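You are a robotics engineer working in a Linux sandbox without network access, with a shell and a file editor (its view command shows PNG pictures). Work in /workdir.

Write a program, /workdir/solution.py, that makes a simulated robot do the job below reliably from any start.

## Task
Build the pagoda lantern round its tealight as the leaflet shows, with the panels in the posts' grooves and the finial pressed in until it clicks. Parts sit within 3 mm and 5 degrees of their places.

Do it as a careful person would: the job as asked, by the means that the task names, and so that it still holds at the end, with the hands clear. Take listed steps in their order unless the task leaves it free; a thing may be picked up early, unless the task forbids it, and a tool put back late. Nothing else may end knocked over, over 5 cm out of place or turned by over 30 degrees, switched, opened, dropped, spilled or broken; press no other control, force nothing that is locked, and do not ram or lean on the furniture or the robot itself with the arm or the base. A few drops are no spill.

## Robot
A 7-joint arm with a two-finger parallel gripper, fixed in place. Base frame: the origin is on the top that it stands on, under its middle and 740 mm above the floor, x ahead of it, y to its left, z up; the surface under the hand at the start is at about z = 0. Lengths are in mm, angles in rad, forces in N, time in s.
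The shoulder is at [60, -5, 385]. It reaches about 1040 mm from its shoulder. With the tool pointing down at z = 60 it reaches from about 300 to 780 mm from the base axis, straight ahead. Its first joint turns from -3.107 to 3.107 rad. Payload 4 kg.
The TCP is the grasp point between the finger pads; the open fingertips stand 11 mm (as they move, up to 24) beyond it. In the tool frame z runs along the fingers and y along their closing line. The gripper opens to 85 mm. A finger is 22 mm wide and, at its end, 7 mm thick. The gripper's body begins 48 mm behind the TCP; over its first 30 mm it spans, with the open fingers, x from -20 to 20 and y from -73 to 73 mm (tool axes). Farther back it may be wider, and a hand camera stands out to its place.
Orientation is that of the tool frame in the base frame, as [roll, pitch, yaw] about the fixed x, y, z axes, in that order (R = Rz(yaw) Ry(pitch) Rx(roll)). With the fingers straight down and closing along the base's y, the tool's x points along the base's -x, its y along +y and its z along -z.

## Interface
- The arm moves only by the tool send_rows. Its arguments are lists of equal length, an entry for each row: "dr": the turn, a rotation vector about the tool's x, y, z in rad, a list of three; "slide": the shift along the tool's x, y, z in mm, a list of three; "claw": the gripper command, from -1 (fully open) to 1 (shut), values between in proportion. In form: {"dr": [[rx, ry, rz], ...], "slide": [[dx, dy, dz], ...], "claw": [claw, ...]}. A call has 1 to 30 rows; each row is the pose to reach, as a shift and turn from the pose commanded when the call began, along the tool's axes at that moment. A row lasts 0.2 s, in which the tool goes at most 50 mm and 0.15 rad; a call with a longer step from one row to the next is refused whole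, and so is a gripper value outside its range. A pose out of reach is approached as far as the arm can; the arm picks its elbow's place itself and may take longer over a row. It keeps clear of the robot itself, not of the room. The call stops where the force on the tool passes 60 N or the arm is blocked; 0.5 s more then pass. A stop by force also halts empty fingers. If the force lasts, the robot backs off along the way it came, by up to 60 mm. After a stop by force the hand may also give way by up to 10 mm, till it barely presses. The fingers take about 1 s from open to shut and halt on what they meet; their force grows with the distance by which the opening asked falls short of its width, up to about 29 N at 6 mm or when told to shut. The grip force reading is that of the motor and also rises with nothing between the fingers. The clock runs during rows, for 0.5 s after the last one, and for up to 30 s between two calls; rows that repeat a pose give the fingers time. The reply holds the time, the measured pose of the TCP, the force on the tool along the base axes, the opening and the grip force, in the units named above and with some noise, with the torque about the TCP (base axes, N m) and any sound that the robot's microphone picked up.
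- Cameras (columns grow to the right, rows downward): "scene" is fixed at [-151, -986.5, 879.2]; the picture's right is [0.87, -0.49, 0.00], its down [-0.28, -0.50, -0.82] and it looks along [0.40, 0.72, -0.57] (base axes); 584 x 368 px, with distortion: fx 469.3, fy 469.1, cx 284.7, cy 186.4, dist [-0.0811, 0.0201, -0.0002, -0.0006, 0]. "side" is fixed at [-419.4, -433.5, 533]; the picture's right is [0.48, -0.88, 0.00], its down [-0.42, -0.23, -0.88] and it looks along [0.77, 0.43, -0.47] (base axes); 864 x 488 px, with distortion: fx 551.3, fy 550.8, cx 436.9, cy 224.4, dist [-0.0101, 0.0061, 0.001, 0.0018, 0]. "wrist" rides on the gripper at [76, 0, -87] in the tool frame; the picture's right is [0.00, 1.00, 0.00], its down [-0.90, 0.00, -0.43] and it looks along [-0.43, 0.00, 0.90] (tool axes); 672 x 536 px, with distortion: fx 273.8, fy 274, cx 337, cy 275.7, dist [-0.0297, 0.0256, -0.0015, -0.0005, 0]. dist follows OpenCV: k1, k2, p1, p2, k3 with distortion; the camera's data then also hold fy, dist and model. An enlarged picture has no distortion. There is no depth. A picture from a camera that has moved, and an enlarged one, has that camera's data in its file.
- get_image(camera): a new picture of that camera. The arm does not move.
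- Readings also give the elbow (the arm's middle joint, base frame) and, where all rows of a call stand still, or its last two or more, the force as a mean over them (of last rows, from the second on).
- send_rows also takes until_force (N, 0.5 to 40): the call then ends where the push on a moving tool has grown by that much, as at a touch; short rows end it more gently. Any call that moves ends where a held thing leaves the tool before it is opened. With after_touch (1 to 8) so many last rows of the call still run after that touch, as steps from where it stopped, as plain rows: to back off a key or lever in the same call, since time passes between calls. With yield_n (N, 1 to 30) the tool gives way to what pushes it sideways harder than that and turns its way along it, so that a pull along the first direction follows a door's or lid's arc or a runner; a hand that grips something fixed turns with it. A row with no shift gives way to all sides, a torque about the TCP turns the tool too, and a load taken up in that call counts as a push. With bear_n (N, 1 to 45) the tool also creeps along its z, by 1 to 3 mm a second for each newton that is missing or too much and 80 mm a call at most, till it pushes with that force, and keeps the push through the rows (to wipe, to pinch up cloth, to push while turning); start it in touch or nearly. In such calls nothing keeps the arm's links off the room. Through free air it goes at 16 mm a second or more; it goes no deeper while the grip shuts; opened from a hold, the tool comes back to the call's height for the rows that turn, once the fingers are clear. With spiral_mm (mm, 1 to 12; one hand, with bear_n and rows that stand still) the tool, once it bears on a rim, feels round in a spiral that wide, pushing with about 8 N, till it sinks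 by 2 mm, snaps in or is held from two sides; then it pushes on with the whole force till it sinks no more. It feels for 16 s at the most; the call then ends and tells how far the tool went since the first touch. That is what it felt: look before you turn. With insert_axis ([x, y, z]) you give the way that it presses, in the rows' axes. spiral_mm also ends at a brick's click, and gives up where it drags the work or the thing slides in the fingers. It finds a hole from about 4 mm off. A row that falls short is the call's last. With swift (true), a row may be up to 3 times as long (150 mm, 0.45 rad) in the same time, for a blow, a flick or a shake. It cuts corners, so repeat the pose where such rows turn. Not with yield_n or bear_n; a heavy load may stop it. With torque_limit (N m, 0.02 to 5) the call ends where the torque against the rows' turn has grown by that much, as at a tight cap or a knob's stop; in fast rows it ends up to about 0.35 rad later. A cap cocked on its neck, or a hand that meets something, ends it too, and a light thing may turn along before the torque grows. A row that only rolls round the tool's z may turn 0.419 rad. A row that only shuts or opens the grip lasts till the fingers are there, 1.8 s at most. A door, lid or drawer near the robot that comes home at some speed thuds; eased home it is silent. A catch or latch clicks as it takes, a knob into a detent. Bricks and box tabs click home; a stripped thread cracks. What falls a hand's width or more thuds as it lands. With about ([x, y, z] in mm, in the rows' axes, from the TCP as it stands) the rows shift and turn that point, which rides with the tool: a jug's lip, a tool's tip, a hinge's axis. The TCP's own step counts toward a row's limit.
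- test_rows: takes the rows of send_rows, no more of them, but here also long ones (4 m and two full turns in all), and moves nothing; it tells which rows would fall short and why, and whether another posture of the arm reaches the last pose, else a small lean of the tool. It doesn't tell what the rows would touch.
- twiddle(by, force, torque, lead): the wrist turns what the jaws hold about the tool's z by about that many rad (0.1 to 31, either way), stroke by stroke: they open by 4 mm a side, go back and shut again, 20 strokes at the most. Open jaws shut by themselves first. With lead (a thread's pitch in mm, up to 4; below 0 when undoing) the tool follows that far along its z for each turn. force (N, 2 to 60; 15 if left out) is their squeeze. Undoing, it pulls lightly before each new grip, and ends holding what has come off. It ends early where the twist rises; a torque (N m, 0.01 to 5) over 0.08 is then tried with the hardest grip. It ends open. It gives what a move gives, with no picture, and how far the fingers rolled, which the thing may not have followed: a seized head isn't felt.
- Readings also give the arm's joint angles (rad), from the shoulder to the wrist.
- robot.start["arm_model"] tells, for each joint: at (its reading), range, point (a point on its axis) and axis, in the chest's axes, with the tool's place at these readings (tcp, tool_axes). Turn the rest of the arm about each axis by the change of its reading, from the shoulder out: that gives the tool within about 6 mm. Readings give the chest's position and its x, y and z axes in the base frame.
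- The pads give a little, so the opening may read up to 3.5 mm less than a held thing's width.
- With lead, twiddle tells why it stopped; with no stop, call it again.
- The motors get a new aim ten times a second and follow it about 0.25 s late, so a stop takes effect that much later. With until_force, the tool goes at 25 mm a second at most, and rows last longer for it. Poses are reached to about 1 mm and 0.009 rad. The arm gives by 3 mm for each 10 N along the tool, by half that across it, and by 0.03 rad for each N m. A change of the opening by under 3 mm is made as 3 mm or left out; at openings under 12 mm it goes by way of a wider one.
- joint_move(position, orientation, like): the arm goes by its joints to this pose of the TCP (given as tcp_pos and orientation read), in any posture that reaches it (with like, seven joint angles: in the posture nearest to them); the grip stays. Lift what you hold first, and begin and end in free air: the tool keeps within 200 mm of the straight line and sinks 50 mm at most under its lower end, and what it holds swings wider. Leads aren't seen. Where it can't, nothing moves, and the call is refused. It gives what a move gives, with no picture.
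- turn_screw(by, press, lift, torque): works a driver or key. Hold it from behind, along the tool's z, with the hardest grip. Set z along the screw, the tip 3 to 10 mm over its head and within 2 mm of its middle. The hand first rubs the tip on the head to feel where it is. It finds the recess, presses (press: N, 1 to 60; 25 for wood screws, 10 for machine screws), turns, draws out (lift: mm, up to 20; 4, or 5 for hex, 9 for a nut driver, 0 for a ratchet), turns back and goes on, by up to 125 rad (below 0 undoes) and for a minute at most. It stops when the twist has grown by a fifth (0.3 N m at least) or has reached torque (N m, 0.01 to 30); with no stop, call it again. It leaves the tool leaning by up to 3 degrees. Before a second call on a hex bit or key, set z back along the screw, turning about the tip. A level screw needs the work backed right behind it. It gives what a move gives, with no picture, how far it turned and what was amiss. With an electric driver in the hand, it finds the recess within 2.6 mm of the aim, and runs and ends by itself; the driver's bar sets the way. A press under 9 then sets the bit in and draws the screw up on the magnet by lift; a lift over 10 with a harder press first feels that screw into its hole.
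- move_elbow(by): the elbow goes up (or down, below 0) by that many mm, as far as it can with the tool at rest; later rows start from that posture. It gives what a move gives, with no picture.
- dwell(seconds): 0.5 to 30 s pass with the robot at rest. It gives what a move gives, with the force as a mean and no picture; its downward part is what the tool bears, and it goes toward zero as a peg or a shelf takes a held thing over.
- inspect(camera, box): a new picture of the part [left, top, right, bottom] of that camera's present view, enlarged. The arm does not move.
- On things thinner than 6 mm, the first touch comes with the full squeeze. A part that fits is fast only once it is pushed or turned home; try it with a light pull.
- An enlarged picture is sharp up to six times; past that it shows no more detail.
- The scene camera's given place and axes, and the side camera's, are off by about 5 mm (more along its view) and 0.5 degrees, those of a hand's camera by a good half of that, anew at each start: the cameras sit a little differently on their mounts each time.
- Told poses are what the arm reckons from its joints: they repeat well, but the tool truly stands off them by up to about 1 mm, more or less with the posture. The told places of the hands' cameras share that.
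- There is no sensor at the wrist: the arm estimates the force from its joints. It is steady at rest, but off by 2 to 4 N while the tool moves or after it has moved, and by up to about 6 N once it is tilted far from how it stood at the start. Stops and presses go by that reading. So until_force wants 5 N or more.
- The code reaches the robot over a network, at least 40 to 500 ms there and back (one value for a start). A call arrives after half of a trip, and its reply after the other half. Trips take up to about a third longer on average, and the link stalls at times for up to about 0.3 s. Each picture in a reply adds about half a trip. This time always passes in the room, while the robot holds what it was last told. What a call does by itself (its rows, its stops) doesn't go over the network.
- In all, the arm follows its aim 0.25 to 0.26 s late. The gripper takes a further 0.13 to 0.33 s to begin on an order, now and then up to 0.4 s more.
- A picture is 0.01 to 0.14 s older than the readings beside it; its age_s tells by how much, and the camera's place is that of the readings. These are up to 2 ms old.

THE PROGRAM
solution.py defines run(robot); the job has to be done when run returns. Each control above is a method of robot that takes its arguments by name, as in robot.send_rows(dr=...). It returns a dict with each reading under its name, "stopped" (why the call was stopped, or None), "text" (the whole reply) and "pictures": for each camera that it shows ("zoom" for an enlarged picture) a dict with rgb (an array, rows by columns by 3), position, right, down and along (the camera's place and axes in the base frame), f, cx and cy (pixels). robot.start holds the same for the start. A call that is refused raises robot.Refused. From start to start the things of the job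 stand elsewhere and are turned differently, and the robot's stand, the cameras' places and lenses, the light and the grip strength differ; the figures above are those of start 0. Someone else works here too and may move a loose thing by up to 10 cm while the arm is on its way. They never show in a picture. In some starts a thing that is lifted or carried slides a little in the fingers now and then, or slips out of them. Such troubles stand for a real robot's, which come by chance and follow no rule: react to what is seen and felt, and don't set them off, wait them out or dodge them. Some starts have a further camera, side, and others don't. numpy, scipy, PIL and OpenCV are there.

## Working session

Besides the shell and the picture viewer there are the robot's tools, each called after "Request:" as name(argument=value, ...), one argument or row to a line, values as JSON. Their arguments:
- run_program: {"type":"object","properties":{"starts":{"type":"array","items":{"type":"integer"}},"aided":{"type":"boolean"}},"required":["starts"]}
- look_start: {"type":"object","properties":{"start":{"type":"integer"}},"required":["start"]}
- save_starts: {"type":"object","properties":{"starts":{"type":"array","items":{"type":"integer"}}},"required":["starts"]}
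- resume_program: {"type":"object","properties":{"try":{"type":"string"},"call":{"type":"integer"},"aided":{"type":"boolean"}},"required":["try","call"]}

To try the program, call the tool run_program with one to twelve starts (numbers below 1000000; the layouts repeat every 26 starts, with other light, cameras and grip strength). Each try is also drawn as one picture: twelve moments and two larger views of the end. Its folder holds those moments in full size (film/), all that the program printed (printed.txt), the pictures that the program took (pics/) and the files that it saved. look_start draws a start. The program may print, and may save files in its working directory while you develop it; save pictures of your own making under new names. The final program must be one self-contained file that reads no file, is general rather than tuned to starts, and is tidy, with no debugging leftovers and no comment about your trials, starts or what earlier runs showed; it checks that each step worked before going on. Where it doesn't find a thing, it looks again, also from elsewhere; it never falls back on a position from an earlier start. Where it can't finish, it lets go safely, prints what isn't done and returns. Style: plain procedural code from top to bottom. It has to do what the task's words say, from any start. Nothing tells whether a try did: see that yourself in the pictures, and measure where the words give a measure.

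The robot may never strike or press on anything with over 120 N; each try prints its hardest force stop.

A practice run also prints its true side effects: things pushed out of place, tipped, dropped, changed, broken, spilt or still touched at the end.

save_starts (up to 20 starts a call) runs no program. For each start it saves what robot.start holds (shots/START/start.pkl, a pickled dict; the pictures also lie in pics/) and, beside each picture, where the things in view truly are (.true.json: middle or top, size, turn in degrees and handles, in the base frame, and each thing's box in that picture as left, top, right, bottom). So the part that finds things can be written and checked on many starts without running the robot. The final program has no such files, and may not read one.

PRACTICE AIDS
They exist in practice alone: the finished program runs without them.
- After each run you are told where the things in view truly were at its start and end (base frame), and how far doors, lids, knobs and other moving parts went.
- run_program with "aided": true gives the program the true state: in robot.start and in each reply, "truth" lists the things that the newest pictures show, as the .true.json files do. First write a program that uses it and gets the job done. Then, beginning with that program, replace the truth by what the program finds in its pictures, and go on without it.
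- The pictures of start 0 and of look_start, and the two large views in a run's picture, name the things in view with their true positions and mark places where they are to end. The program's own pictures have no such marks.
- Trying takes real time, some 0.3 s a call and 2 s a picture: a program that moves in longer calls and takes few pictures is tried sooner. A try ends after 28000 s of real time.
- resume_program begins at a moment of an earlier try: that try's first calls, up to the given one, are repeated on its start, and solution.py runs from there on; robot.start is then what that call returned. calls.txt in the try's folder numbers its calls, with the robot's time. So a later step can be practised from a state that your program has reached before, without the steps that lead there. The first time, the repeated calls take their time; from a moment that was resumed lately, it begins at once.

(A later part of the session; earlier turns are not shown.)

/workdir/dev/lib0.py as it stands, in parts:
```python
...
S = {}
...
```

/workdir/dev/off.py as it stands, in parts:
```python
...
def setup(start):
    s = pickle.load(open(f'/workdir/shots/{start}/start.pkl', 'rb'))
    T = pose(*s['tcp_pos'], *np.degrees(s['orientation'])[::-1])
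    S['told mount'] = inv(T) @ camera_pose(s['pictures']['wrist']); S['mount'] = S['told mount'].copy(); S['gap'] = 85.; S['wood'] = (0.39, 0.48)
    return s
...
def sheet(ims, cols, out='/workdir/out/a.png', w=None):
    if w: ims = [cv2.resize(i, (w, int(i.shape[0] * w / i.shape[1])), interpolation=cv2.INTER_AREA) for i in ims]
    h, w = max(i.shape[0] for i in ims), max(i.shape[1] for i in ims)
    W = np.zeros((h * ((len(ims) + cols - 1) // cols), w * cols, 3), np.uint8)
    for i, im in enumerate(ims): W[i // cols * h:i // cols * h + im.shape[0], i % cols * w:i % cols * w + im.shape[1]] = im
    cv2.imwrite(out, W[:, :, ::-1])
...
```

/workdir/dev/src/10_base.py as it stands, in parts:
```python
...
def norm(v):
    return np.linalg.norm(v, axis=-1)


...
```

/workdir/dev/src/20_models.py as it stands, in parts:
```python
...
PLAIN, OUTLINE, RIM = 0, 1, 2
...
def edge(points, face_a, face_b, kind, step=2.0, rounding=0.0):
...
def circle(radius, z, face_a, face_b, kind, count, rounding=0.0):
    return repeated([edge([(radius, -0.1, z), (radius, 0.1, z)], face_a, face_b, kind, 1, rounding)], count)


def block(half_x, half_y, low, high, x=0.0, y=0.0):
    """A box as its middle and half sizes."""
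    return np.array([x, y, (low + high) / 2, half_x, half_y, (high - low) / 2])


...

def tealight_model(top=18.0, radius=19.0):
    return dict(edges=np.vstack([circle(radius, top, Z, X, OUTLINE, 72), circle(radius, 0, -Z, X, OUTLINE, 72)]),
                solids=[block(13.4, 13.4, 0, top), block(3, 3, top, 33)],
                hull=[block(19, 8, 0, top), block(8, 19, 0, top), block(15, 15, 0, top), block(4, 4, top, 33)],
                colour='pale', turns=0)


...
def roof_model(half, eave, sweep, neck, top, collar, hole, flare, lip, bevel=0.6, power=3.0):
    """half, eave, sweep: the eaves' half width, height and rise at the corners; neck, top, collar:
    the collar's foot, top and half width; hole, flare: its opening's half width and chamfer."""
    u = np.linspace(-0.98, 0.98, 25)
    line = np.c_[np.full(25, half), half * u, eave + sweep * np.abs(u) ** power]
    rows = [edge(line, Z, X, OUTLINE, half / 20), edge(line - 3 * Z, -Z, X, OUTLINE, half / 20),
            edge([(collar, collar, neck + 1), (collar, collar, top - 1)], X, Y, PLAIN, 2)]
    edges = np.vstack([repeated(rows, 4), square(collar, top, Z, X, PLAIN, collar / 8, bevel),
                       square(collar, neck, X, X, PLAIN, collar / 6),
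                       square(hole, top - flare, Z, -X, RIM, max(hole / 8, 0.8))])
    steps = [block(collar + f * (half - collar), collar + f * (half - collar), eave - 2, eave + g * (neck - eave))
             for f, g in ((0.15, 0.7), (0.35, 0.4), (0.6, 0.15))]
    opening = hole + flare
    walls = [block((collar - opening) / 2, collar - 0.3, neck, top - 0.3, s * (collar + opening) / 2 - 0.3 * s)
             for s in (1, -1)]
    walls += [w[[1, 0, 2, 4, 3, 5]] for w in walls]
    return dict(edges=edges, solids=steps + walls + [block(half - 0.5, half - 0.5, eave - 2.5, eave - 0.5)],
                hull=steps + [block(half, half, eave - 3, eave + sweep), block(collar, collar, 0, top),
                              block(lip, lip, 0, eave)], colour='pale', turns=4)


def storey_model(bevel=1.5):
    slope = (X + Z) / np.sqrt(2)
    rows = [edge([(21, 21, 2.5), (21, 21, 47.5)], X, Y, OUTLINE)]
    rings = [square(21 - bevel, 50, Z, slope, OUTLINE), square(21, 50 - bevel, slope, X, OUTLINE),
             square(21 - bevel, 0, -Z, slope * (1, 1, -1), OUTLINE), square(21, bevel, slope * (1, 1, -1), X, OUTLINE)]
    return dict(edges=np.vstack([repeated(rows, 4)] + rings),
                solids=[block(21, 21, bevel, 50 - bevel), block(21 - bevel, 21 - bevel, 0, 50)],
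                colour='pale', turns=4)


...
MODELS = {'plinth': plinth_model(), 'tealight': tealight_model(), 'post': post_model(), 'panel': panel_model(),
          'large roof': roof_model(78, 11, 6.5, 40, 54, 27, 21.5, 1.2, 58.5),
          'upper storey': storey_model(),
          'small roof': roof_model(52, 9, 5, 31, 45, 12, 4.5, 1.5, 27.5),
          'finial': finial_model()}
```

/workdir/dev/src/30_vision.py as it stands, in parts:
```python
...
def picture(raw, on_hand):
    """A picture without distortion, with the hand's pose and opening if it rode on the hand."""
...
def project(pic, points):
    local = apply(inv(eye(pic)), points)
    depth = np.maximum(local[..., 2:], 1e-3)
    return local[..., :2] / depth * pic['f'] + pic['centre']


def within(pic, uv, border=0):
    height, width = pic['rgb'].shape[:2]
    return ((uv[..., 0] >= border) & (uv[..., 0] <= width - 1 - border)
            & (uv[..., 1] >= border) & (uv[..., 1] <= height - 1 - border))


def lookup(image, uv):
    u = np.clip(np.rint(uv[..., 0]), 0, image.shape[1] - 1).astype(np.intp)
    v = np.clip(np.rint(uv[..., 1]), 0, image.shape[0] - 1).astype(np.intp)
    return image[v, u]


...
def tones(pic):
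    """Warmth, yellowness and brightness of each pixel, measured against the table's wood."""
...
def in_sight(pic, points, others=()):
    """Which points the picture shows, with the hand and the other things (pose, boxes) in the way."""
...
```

View /workdir/out/a.png

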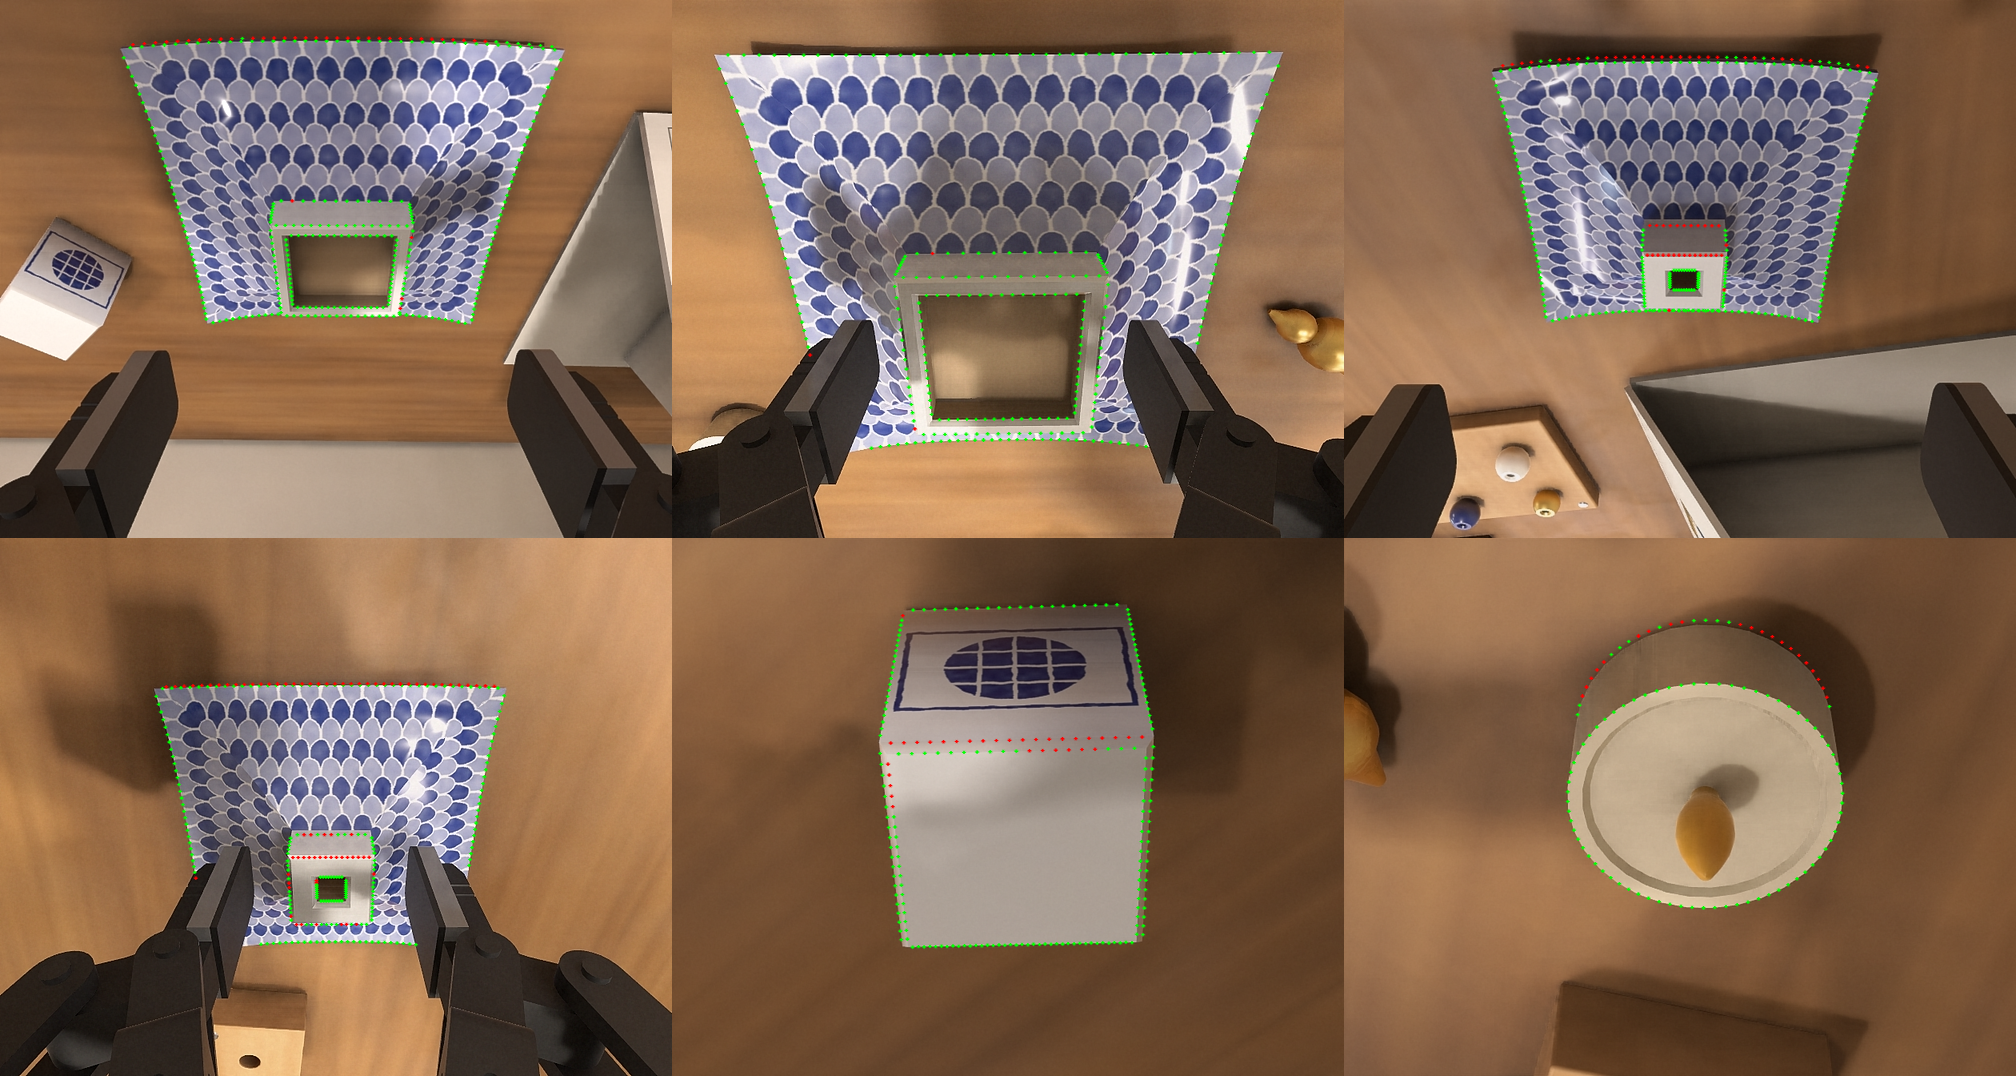

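```bash
cd /workdir; python3 - <<'EOF'
import re
p='dev/src/20_models.py'; s=open(p).read()
s=s.replace("rows = [edge(line, Z, X, OUTLINE, half / 20), edge(line - 3 * Z, -Z, X, OUTLINE, half / 20),","rows = [edge(line, Z, X, RIM, half / 25),")
s=s.replace("roof_model(78, 11, 6.5, 40, 54, 27, 21.5, 1.2, 58.5)","roof_model(78, 11, 8.5, 39, 54, 27, 21.5, 0.6, 58.5, 0.0)")
s=s.replace("roof_model(52, 9, 5, 31, 45, 12, 4.5, 1.5, 27.5)","roof_model(52, 10, 6, 31, 45, 12, 4.25, 1.7, 27.5, 0.3)")
s=s.replace("def storey_model(bevel=1.5)","def storey_model(bevel=1.2)").replace("def tealight_model(top=18.0","def tealight_model(top=17.0")
open(p,'w').write(s)
EOF
cat > dev/src/40_room.py <<'EOF'


# ---------------------------------------------------------------- the room

CELL, MAP_CORNER, MAP_CELLS = 10.0, np.array([-400.0, -900.0, 0.0]), (140, 180, 29)
STAND = [block(98, 177, 68, 101, 22, 43), block(50, 50, 0, 440, 60, 0), block(48, 48, 0, 1200, -35, 180),
         block(108, 50, 0, 68), block(50, 108, 0, 68), block(85, 85, 0, 68)]


def grid_points(step, z=0.0):
    """A grid over the mapped part of the room, indexed by x, then y."""
    xs, ys = (MAP_CORNER[i] + np.arange(0, MAP_CELLS[i] * CELL, step) for i in (0, 1))
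    return np.stack(np.meshgrid(xs, ys, [z], indexing='ij'), axis=-1)[:, :, 0]


def wood_colour(pic):
    """The colour of the table in front of the robot, as this camera shows it."""
    ground = grid_points(CELL).reshape(-1, 3)
    ground = ground[(ground[:, 0] > 180) & (norm(ground) < 520)]
    ground = ground[in_sight(pic, ground)]
    r, g, b = np.log(lookup(cv2.GaussianBlur(pic['rgb'], (0, 0), 1.5), project(pic, ground)) + 6).T
    warm = r - b > np.percentile(r - b, 80) - 0.25
    return float(np.median((r - g)[warm])), float(np.median((g - b)[warm]))


def bare(pic):
    """Pixels that show wood: the table, a rack or the floor."""
    if 'bare' not in pic:
        warmth = tones(pic)[0]
        wood = (cv2.GaussianBlur(warmth, (0, 0), 1.0) > -0.3).astype(np.uint8)
        wood = cv2.morphologyEx(wood, cv2.MORPH_OPEN, np.ones((3, 3), np.uint8))
        count, labels, stats, _ = cv2.connectedComponentsWithStats(wood, connectivity=4)
        pic['bare'] = ((stats[:, cv2.CC_STAT_AREA] > 900) & (np.arange(count) > 0))[labels]
    return pic['bare']


def map_walls(pics):
    """The distance of each map cell from the edge of the region in which wood was seen."""
    ground = grid_points(CELL)
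    seen = np.zeros(ground.shape[:2], bool)
    for pic in pics:
        uv = project(pic, ground)
        seen |= within(pic, uv, 2) & lookup(bare(pic), uv)
    seen = ndimage.binary_opening(seen, np.ones((4, 4)))
    seen |= norm(ground) < 120
    room = np.zeros(seen.shape, np.uint8)
    cv2.fillConvexPoly(room, cv2.convexHull(cv2.findNonZero(seen.astype(np.uint8))), 1)
    S['walls'] = ndimage.distance_transform_edt(room) * CELL - CELL
EOF
cat > dev/t6.py <<'EOF'
exec(open('dev/off.py').read())
ims=[]
for i in range(26):
    s=setup(i); pic=picture(s['pictures']['scene'],False); pic['wood']=wood_colour(pic)
    map_walls([pic]); im=pic['rgb'].astype(np.uint8); im[~bare(pic)]//=3
    g=grid_points(CELL); e=g[(S['walls']>=0)&(S['walls']<6)]
    for u in project(pic,e): cv2.circle(im,tuple(np.clip(u,-99,2000).astype(int)),2,(0,255,0),-1)
    print(i,np.round(pic['wood'],2),end='; '); ims.append(im)
sheet(ims,6,w=330)
EOF
python3 dev/t6.py
```

```text
0 [0.31 0.39]; 1 [0.35 0.46]; 2 [0.35 0.4 ]; 3 [0.33 0.38]; 4 [0.3  0.39]; 5 [0.36 0.44]; 6 [0.35 0.45]; 7 [0.3  0.39]; 8 [0.32 0.37]; 9 [0.32 0.4 ]; 10 [0.35 0.38]; 11 [0.29 0.36]; 12 [0.32 0.43]; 13 [0.3  0.39]; 14 [0.31 0.4 ]; 15 [0.32 0.41]; 16 [0.33 0.4 ]; 17 [0.31 0.39]; 18 [0.33 0.41]; 19 [0.32 0.4 ]; 20 [0.27 0.41]; 21 [0.29 0.4 ]; 22 [0.3  0.38]; 23 [0.28 0.38]; 24 [0.4  0.47]; 25 [0.36 0.4 ]; 
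```

View /workdir/out/a.png

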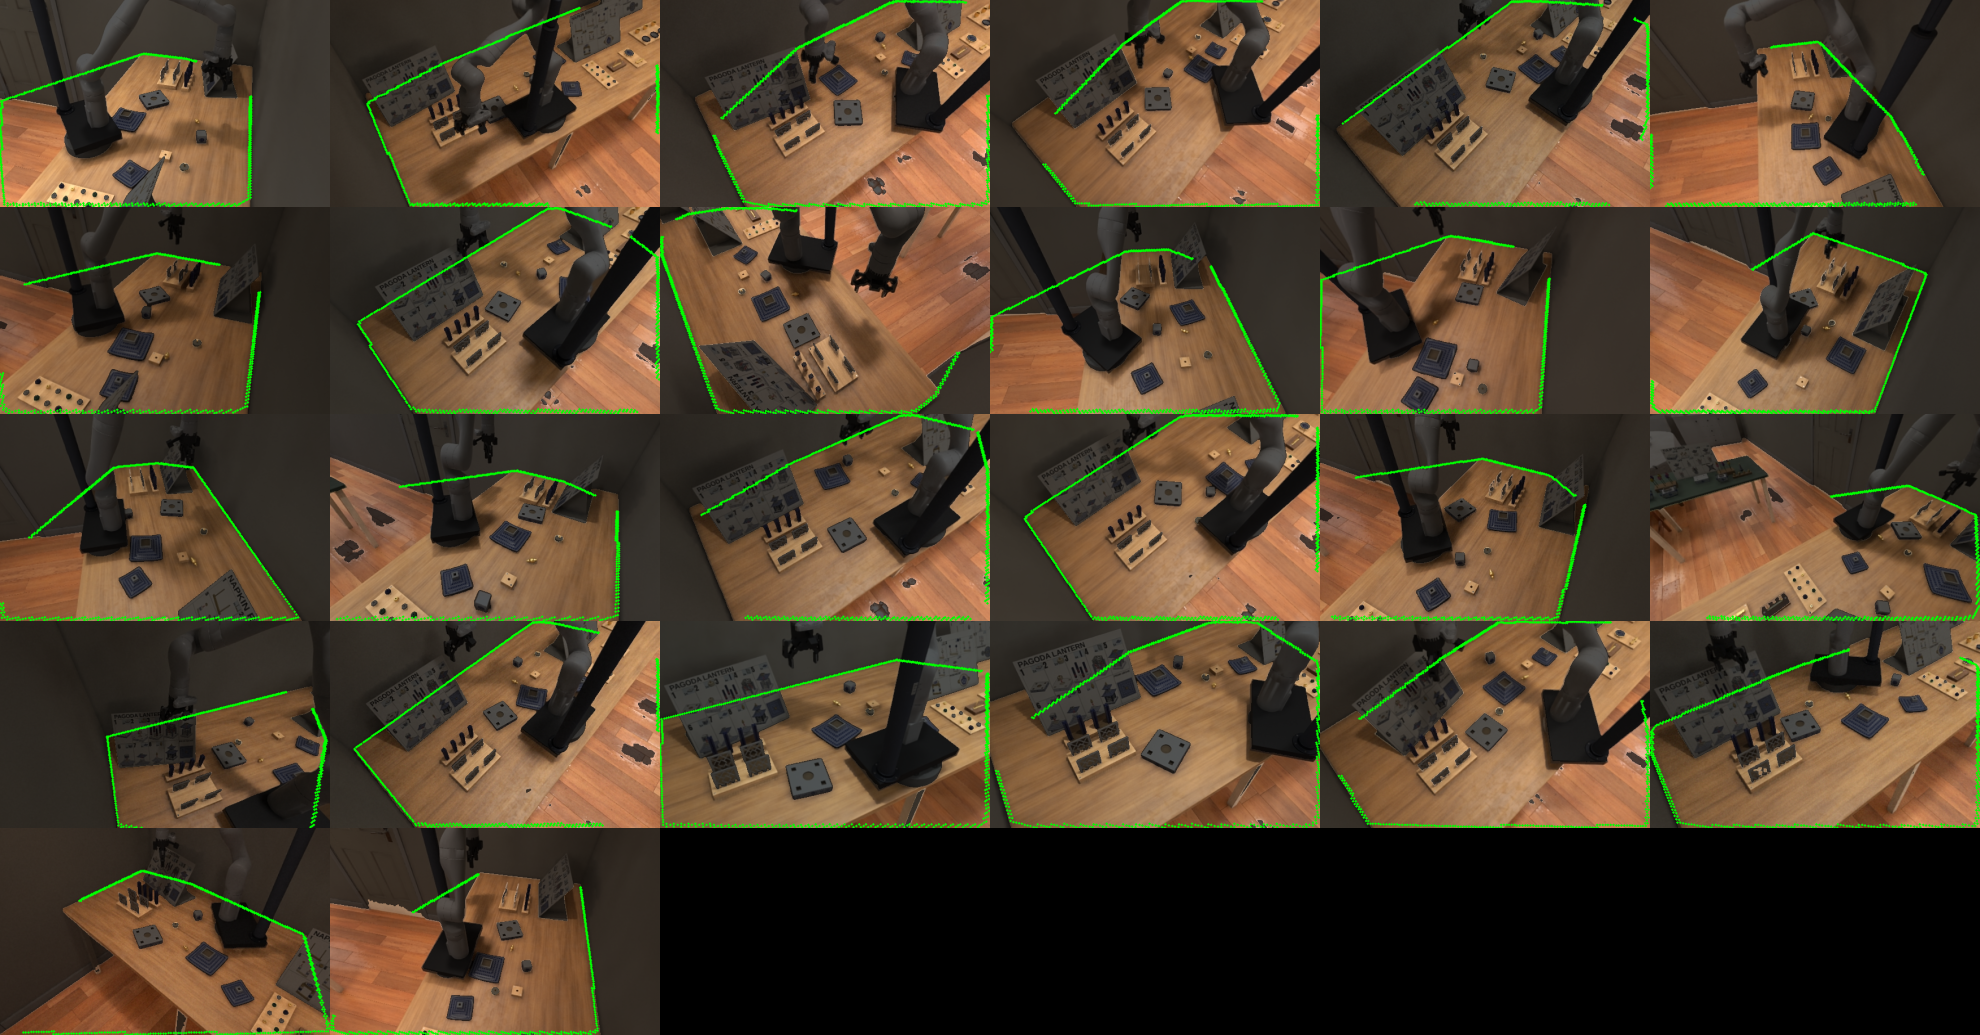

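```bash
cd /workdir; ls -la . dev dev/src runs; cat dev/src/10_base.py dev/src/20_models.py
```

```text
.:
total 44
drwxr-xr-x  8 agent agent 4096 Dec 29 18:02 .
drwxr-xr-x 22 root  root  4096 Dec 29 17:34 ..
drwxr-xr-x  3 agent agent 4096 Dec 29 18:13 dev
drwxr-xr-x  2 agent agent 4096 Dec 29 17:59 out
drwxr-xr-x  2 agent agent 4096 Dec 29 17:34 pics
drwxr-xr-x  6 agent agent 4096 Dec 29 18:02 runs
drwxr-xr-x 28 agent agent 4096 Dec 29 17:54 shots
-rw-r--r--  1 agent agent 8179 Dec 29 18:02 solution.py
drwxr-xr-x  3 agent agent 4096 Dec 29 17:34 start0

dev:
total 60
drwxr-xr-x 3 agent agent 4096 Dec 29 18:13 .
drwxr-xr-x 8 agent agent 4096 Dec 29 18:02 ..
-rw-r--r-- 1 agent agent 2478 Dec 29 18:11 dims.py
-rw-r--r-- 1 agent agent 5682 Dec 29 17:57 lib0.py
-rw-r--r-- 1 agent agent 1417 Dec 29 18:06 meas.py
-rw-r--r-- 1 agent agent 1825 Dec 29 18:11 off.py
-rw-r--r-- 1 agent agent  598 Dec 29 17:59 sheet.py
drwxr-xr-x 2 agent agent 4096 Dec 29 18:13 src
-rw-r--r-- 1 agent agent  584 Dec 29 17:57 t1.py
-rw-r--r-- 1 agent agent 1064 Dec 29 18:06 t2.py
-rw-r--r-- 1 agent agent  615 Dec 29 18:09 t3.py
-rw-r--r-- 1 agent agent  786 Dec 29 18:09 t4.py
-rw-r--r-- 1 agent agent  989 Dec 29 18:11 t5.py
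-rw-r--r-- 1 agent agent  460 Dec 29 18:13 t6.py

dev/src:
total 40
drwxr-xr-x 2 agent agent  4096 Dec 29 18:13 .
drwxr-xr-x 3 agent agent  4096 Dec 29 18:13 ..
-rw-r--r-- 1 agent agent  1682 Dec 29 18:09 10_base.py
-rw-r--r-- 1 agent agent  7035 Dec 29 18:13 20_models.py
-rw-r--r-- 1 agent agent 13411 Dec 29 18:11 30_vision.py
-rw-r--r-- 1 agent agent  2197 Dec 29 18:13 40_room.py

runs:
total 24
drwxr-xr-x 6 agent agent 4096 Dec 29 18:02 .
drwxr-xr-x 8 agent agent 4096 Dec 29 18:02 ..
drwxr-xr-x 3 agent agent 4096 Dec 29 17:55 003_start21
drwxr-xr-x 4 agent agent 4096 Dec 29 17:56 004_start21
drwxr-xr-x 4 agent agent 4096 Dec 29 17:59 005_start21
drwxr-xr-x 4 agent agent 4096 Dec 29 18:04 006_start22
"""Build the pagoda lantern: tealight, posts, panels, large roof, upper storey, small roof, finial.

Lengths are in mm and angles in degrees unless a name says otherwise. A pose is a 4 x 4 matrix in
the base frame. A part's own frame has its origin in the middle of its foot and z upward.
"""
import cv2
import numpy as np
from scipy import ndimage
from scipy.spatial.transform import Rotation

S = {}


# ---------------------------------------------------------------- poses

def pose(x=0.0, y=0.0, z=0.0, yaw=0.0, pitch=0.0, roll=0.0):
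    T = np.eye(4)
    T[:3, :3] = Rotation.from_euler('xyz', [roll, pitch, yaw], degrees=True).as_matrix()
    T[:3, 3] = x, y, z
    return T


def twist(d):
    """The pose of a shift d[:3] and a rotation vector d[3:] in rad."""
    T = np.eye(4)
    T[:3, :3] = Rotation.from_rotvec(d[3:]).as_matrix()
    T[:3, 3] = d[:3]
    return T


def untwist(T):
    return np.r_[T[:3, 3], Rotation.from_matrix(T[:3, :3]).as_rotvec()]


def inv(T):
    return np.linalg.inv(T)


def apply(T, points):
    return np.asarray(points, float) @ T[:3, :3].T + T[:3, 3]


def shifted(T, d):
    T = T.copy()
    T[:3, 3] += d
    return T


def raised(T, dz):
    return shifted(T, (0, 0, dz))


def heading(v):
    return float(np.degrees(np.arctan2(v[1], v[0])))


def wrap(angle, period=360.0):
    return (angle + period / 2) % period - period / 2


def norm(v):
    return np.linalg.norm(v, axis=-1)


def tilt(T):
    return float(np.degrees(np.arccos(np.clip(T[2, 2], -1, 1))))


def hand_pose(point, yaw, lean):
    """Fingers down, the camera's side toward yaw; a positive lean lowers the camera's side."""
    return pose(*point, yaw, lean, 180)


# ---------------------------------------------------------------- the kit's shapes
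# An edge is a row: point, direction, the normals of its two faces, its rounding, and its kind.
# PLAIN edges show as a change of shade, OUTLINE edges also change colour where they bound the
# part in the picture, and RIM edges always change colour toward their second face.

PLAIN, OUTLINE, RIM = 0, 1, 2
X, Y, Z = np.eye(3)

PLINTH_TOP, SOCKET_AT, SOCKET_FLOOR, RECESS_FLOOR = 24.0, 44.1, 8.0, 19.0
POST_LENGTH, PANEL_WIDTH, PANEL_HEIGHT = 116.0, 79.0, 98.0
RACK_FLOOR, RACK_TOP = 8.0, 26.0
FINIAL_BALL = np.array([0.0, 0.0, 22.0])


def edge(points, face_a, face_b, kind, step=2.0, rounding=0.0):
    points = np.array(points, float)
    along = np.r_[0, np.cumsum(norm(np.diff(points, axis=0)))]
    count = max(1, int(round(along[-1] / step)))
    ends = np.array([np.interp(np.linspace(0, along[-1], count + 1), along, c) for c in points.T]).T
    way = np.diff(ends, axis=0)
    rest = np.r_[face_a, face_b, rounding, kind]
    return np.hstack([(ends[1:] + ends[:-1]) / 2, way / norm(way)[:, None], np.tile(rest, (count, 1))])


def repeated(rows, times):
    """The edges together with their copies turned round the part's axis."""
    rows = np.vstack(rows)
    copies = []
    for k in range(times):
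        copy = rows.copy()
        copy[:, :12] = apply(pose(yaw=360.0 * k / times), rows[:, :12].reshape(-1, 3)).reshape(-1, 12)
        copies.append(copy)
    return np.vstack(copies)


def moved(rows, d):
    return rows + np.r_[d, np.zeros(11)]


def square(half, z, face_a, face_b, kind, step=2.0, rounding=0.0):
    end = half - 0.8
    return repeated([edge([(half, -end, z), (half, end, z)], face_a, face_b, kind, step, rounding)], 4)


def circle(radius, z, face_a, face_b, kind, count, rounding=0.0):
    return repeated([edge([(radius, -0.1, z), (radius, 0.1, z)], face_a, face_b, kind, 1, rounding)], count)


def block(half_x, half_y, low, high, x=0.0, y=0.0):
    """A box as its middle and half sizes."""
    return np.array([x, y, (low + high) / 2, half_x, half_y, (high - low) / 2])


def plinth_model():
    socket = moved(square(8.5, PLINTH_TOP, Z, -X, RIM, 1.5), (SOCKET_AT, SOCKET_AT, 0))
    return dict(edges=np.vstack([square(68, PLINTH_TOP, Z, X, RIM, 3), repeated([socket], 4),
                                 circle(20.15, PLINTH_TOP, Z, -X, RIM, 40)]),
                solids=[block(68, 68, 0, PLINTH_TOP)], colour='pale', turns=4)


def tealight_model(top=17.0, radius=19.0):
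    return dict(edges=np.vstack([circle(radius, top, Z, X, OUTLINE, 72), circle(radius, 0, -Z, X, OUTLINE, 72)]),
                solids=[block(13.4, 13.4, 0, top), block(3, 3, top, 33)],
                hull=[block(19, 8, 0, top), block(8, 19, 0, top), block(15, 15, 0, top), block(4, 4, top, 33)],
                colour='pale', turns=0)


def post_model(rounding=0.9):
    rows = [edge([(8, 8, 2), (8, 8, POST_LENGTH - 2)], X, Y, OUTLINE, 2.5, rounding)]
    for z, face in ((POST_LENGTH, Z), (0, -Z)):
        for s in (1, -1):
            rows.append(edge([(8, 3 * s, z), (8, 7 * s, z)], face, X, OUTLINE, 0.7, rounding))
            rows.append(edge([(4.8, 2 * s, z), (7, 2 * s, z)], face, -s * Y, PLAIN, 0.8, rounding))
        rows.append(edge([(4.05, -1.5, z), (4.05, 1.5, z)], face, X, PLAIN, 0.75))
    corners = [block(2.6, 2.6, 0.4, POST_LENGTH - 0.4, 5 * a, 5 * b) for a in (1, -1) for b in (1, -1)]
    return dict(edges=repeated(rows, 4), solids=corners + [block(4, 4, 0, POST_LENGTH)],
                hull=[block(8, 8, 0, POST_LENGTH)], colour='navy', turns=4)


def panel_model():
    w, h, t = PANEL_WIDTH / 2, PANEL_HEIGHT, 1.5
    rows = []
    for z, face in ((h, Z), (0, -Z)):
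        rows.append(edge([(1 - w, t, z), (w - 1, t, z)], face, Y, OUTLINE, 2))
        rows.append(edge([(w, -1.1, z), (w, 1.1, z)], face, X, OUTLINE, 0.3))
    for s in (1, -1):
        rows.append(edge([(w, s * t, 1), (w, s * t, h - 1)], X, s * Y, OUTLINE, 2.5))
    return dict(edges=repeated(rows, 2), solids=[block(w, t, 0, h)], colour='pale', turns=2)


def roof_model(half, eave, sweep, neck, top, collar, hole, flare, lip, bevel=0.6, power=3.0):
    """half, eave, sweep: the eaves' half width, height and rise at the corners; neck, top, collar:
    the collar's foot, top and half width; hole, flare: its opening's half width and chamfer."""
    u = np.linspace(-0.98, 0.98, 25)
    line = np.c_[np.full(25, half), half * u, eave + sweep * np.abs(u) ** power]
    rows = [edge(line, Z, X, RIM, half / 25),
            edge([(collar, collar, neck + 1), (collar, collar, top - 1)], X, Y, PLAIN, 2)]
    edges = np.vstack([repeated(rows, 4), square(collar, top, Z, X, PLAIN, collar / 8, bevel),
                       square(collar, neck, X, X, PLAIN, collar / 6),
                       square(hole, top - flare, Z, -X, RIM, max(hole / 8, 0.8))])
    steps = [block(collar + f * (half - collar), collar + f * (half - collar), eave - 2, eave + g * (neck - eave))
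             for f, g in ((0.15, 0.7), (0.35, 0.4), (0.6, 0.15))]
    opening = hole + flare
    walls = [block((collar - opening) / 2, collar - 0.3, neck, top - 0.3, s * (collar + opening) / 2 - 0.3 * s)
             for s in (1, -1)]
    walls += [w[[1, 0, 2, 4, 3, 5]] for w in walls]
    return dict(edges=edges, solids=steps + walls + [block(half - 0.5, half - 0.5, eave - 2.5, eave - 0.5)],
                hull=steps + [block(half, half, eave - 3, eave + sweep), block(collar, collar, 0, top),
                              block(lip, lip, 0, eave)], colour='pale', turns=4)


def storey_model(bevel=1.2):
    slope = (X + Z) / np.sqrt(2)
    rows = [edge([(21, 21, 2.5), (21, 21, 47.5)], X, Y, OUTLINE)]
    rings = [square(21 - bevel, 50, Z, slope, OUTLINE), square(21, 50 - bevel, slope, X, OUTLINE),
             square(21 - bevel, 0, -Z, slope * (1, 1, -1), OUTLINE), square(21, bevel, slope * (1, 1, -1), X, OUTLINE)]
    return dict(edges=np.vstack([repeated(rows, 4)] + rings),
                solids=[block(21, 21, bevel, 50 - bevel), block(21 - bevel, 21 - bevel, 0, 50)],
                colour='pale', turns=4)


def finial_model():
    """The finial is turned on a lathe: its outline is that of a chain of balls (height, radius)."""
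    balls = [(3.2, 3.7), (5, 4), (6.5, 4), (8, 4), (9.5, 4), (FINIAL_BALL[2], 11), (36.3, 6.7),
             (41.5, 3.6), (43, 2.9), (44.5, 2.1), (46.5, 1.1)]
    return dict(edges=np.vstack([circle(8, 12, -Z, X, OUTLINE, 36), circle(3, 0, -Z, X, OUTLINE, 16)]),
                balls=np.array(balls, float), solids=[block(5.6, 5.6, 12, 15)],
                hull=[block(4, 4, 0, 12), block(9, 9, 12, 31), block(5, 5, 31, 47)], colour='gold', turns=0)


MODELS = {'plinth': plinth_model(), 'tealight': tealight_model(), 'post': post_model(), 'panel': panel_model(),
          'large roof': roof_model(78, 11, 8.5, 39, 54, 27, 21.5, 0.6, 58.5, 0.0),
          'upper storey': storey_model(),
          'small roof': roof_model(52, 10, 6, 31, 45, 12, 4.25, 1.7, 27.5, 0.3),
          'finial': finial_model()}
```

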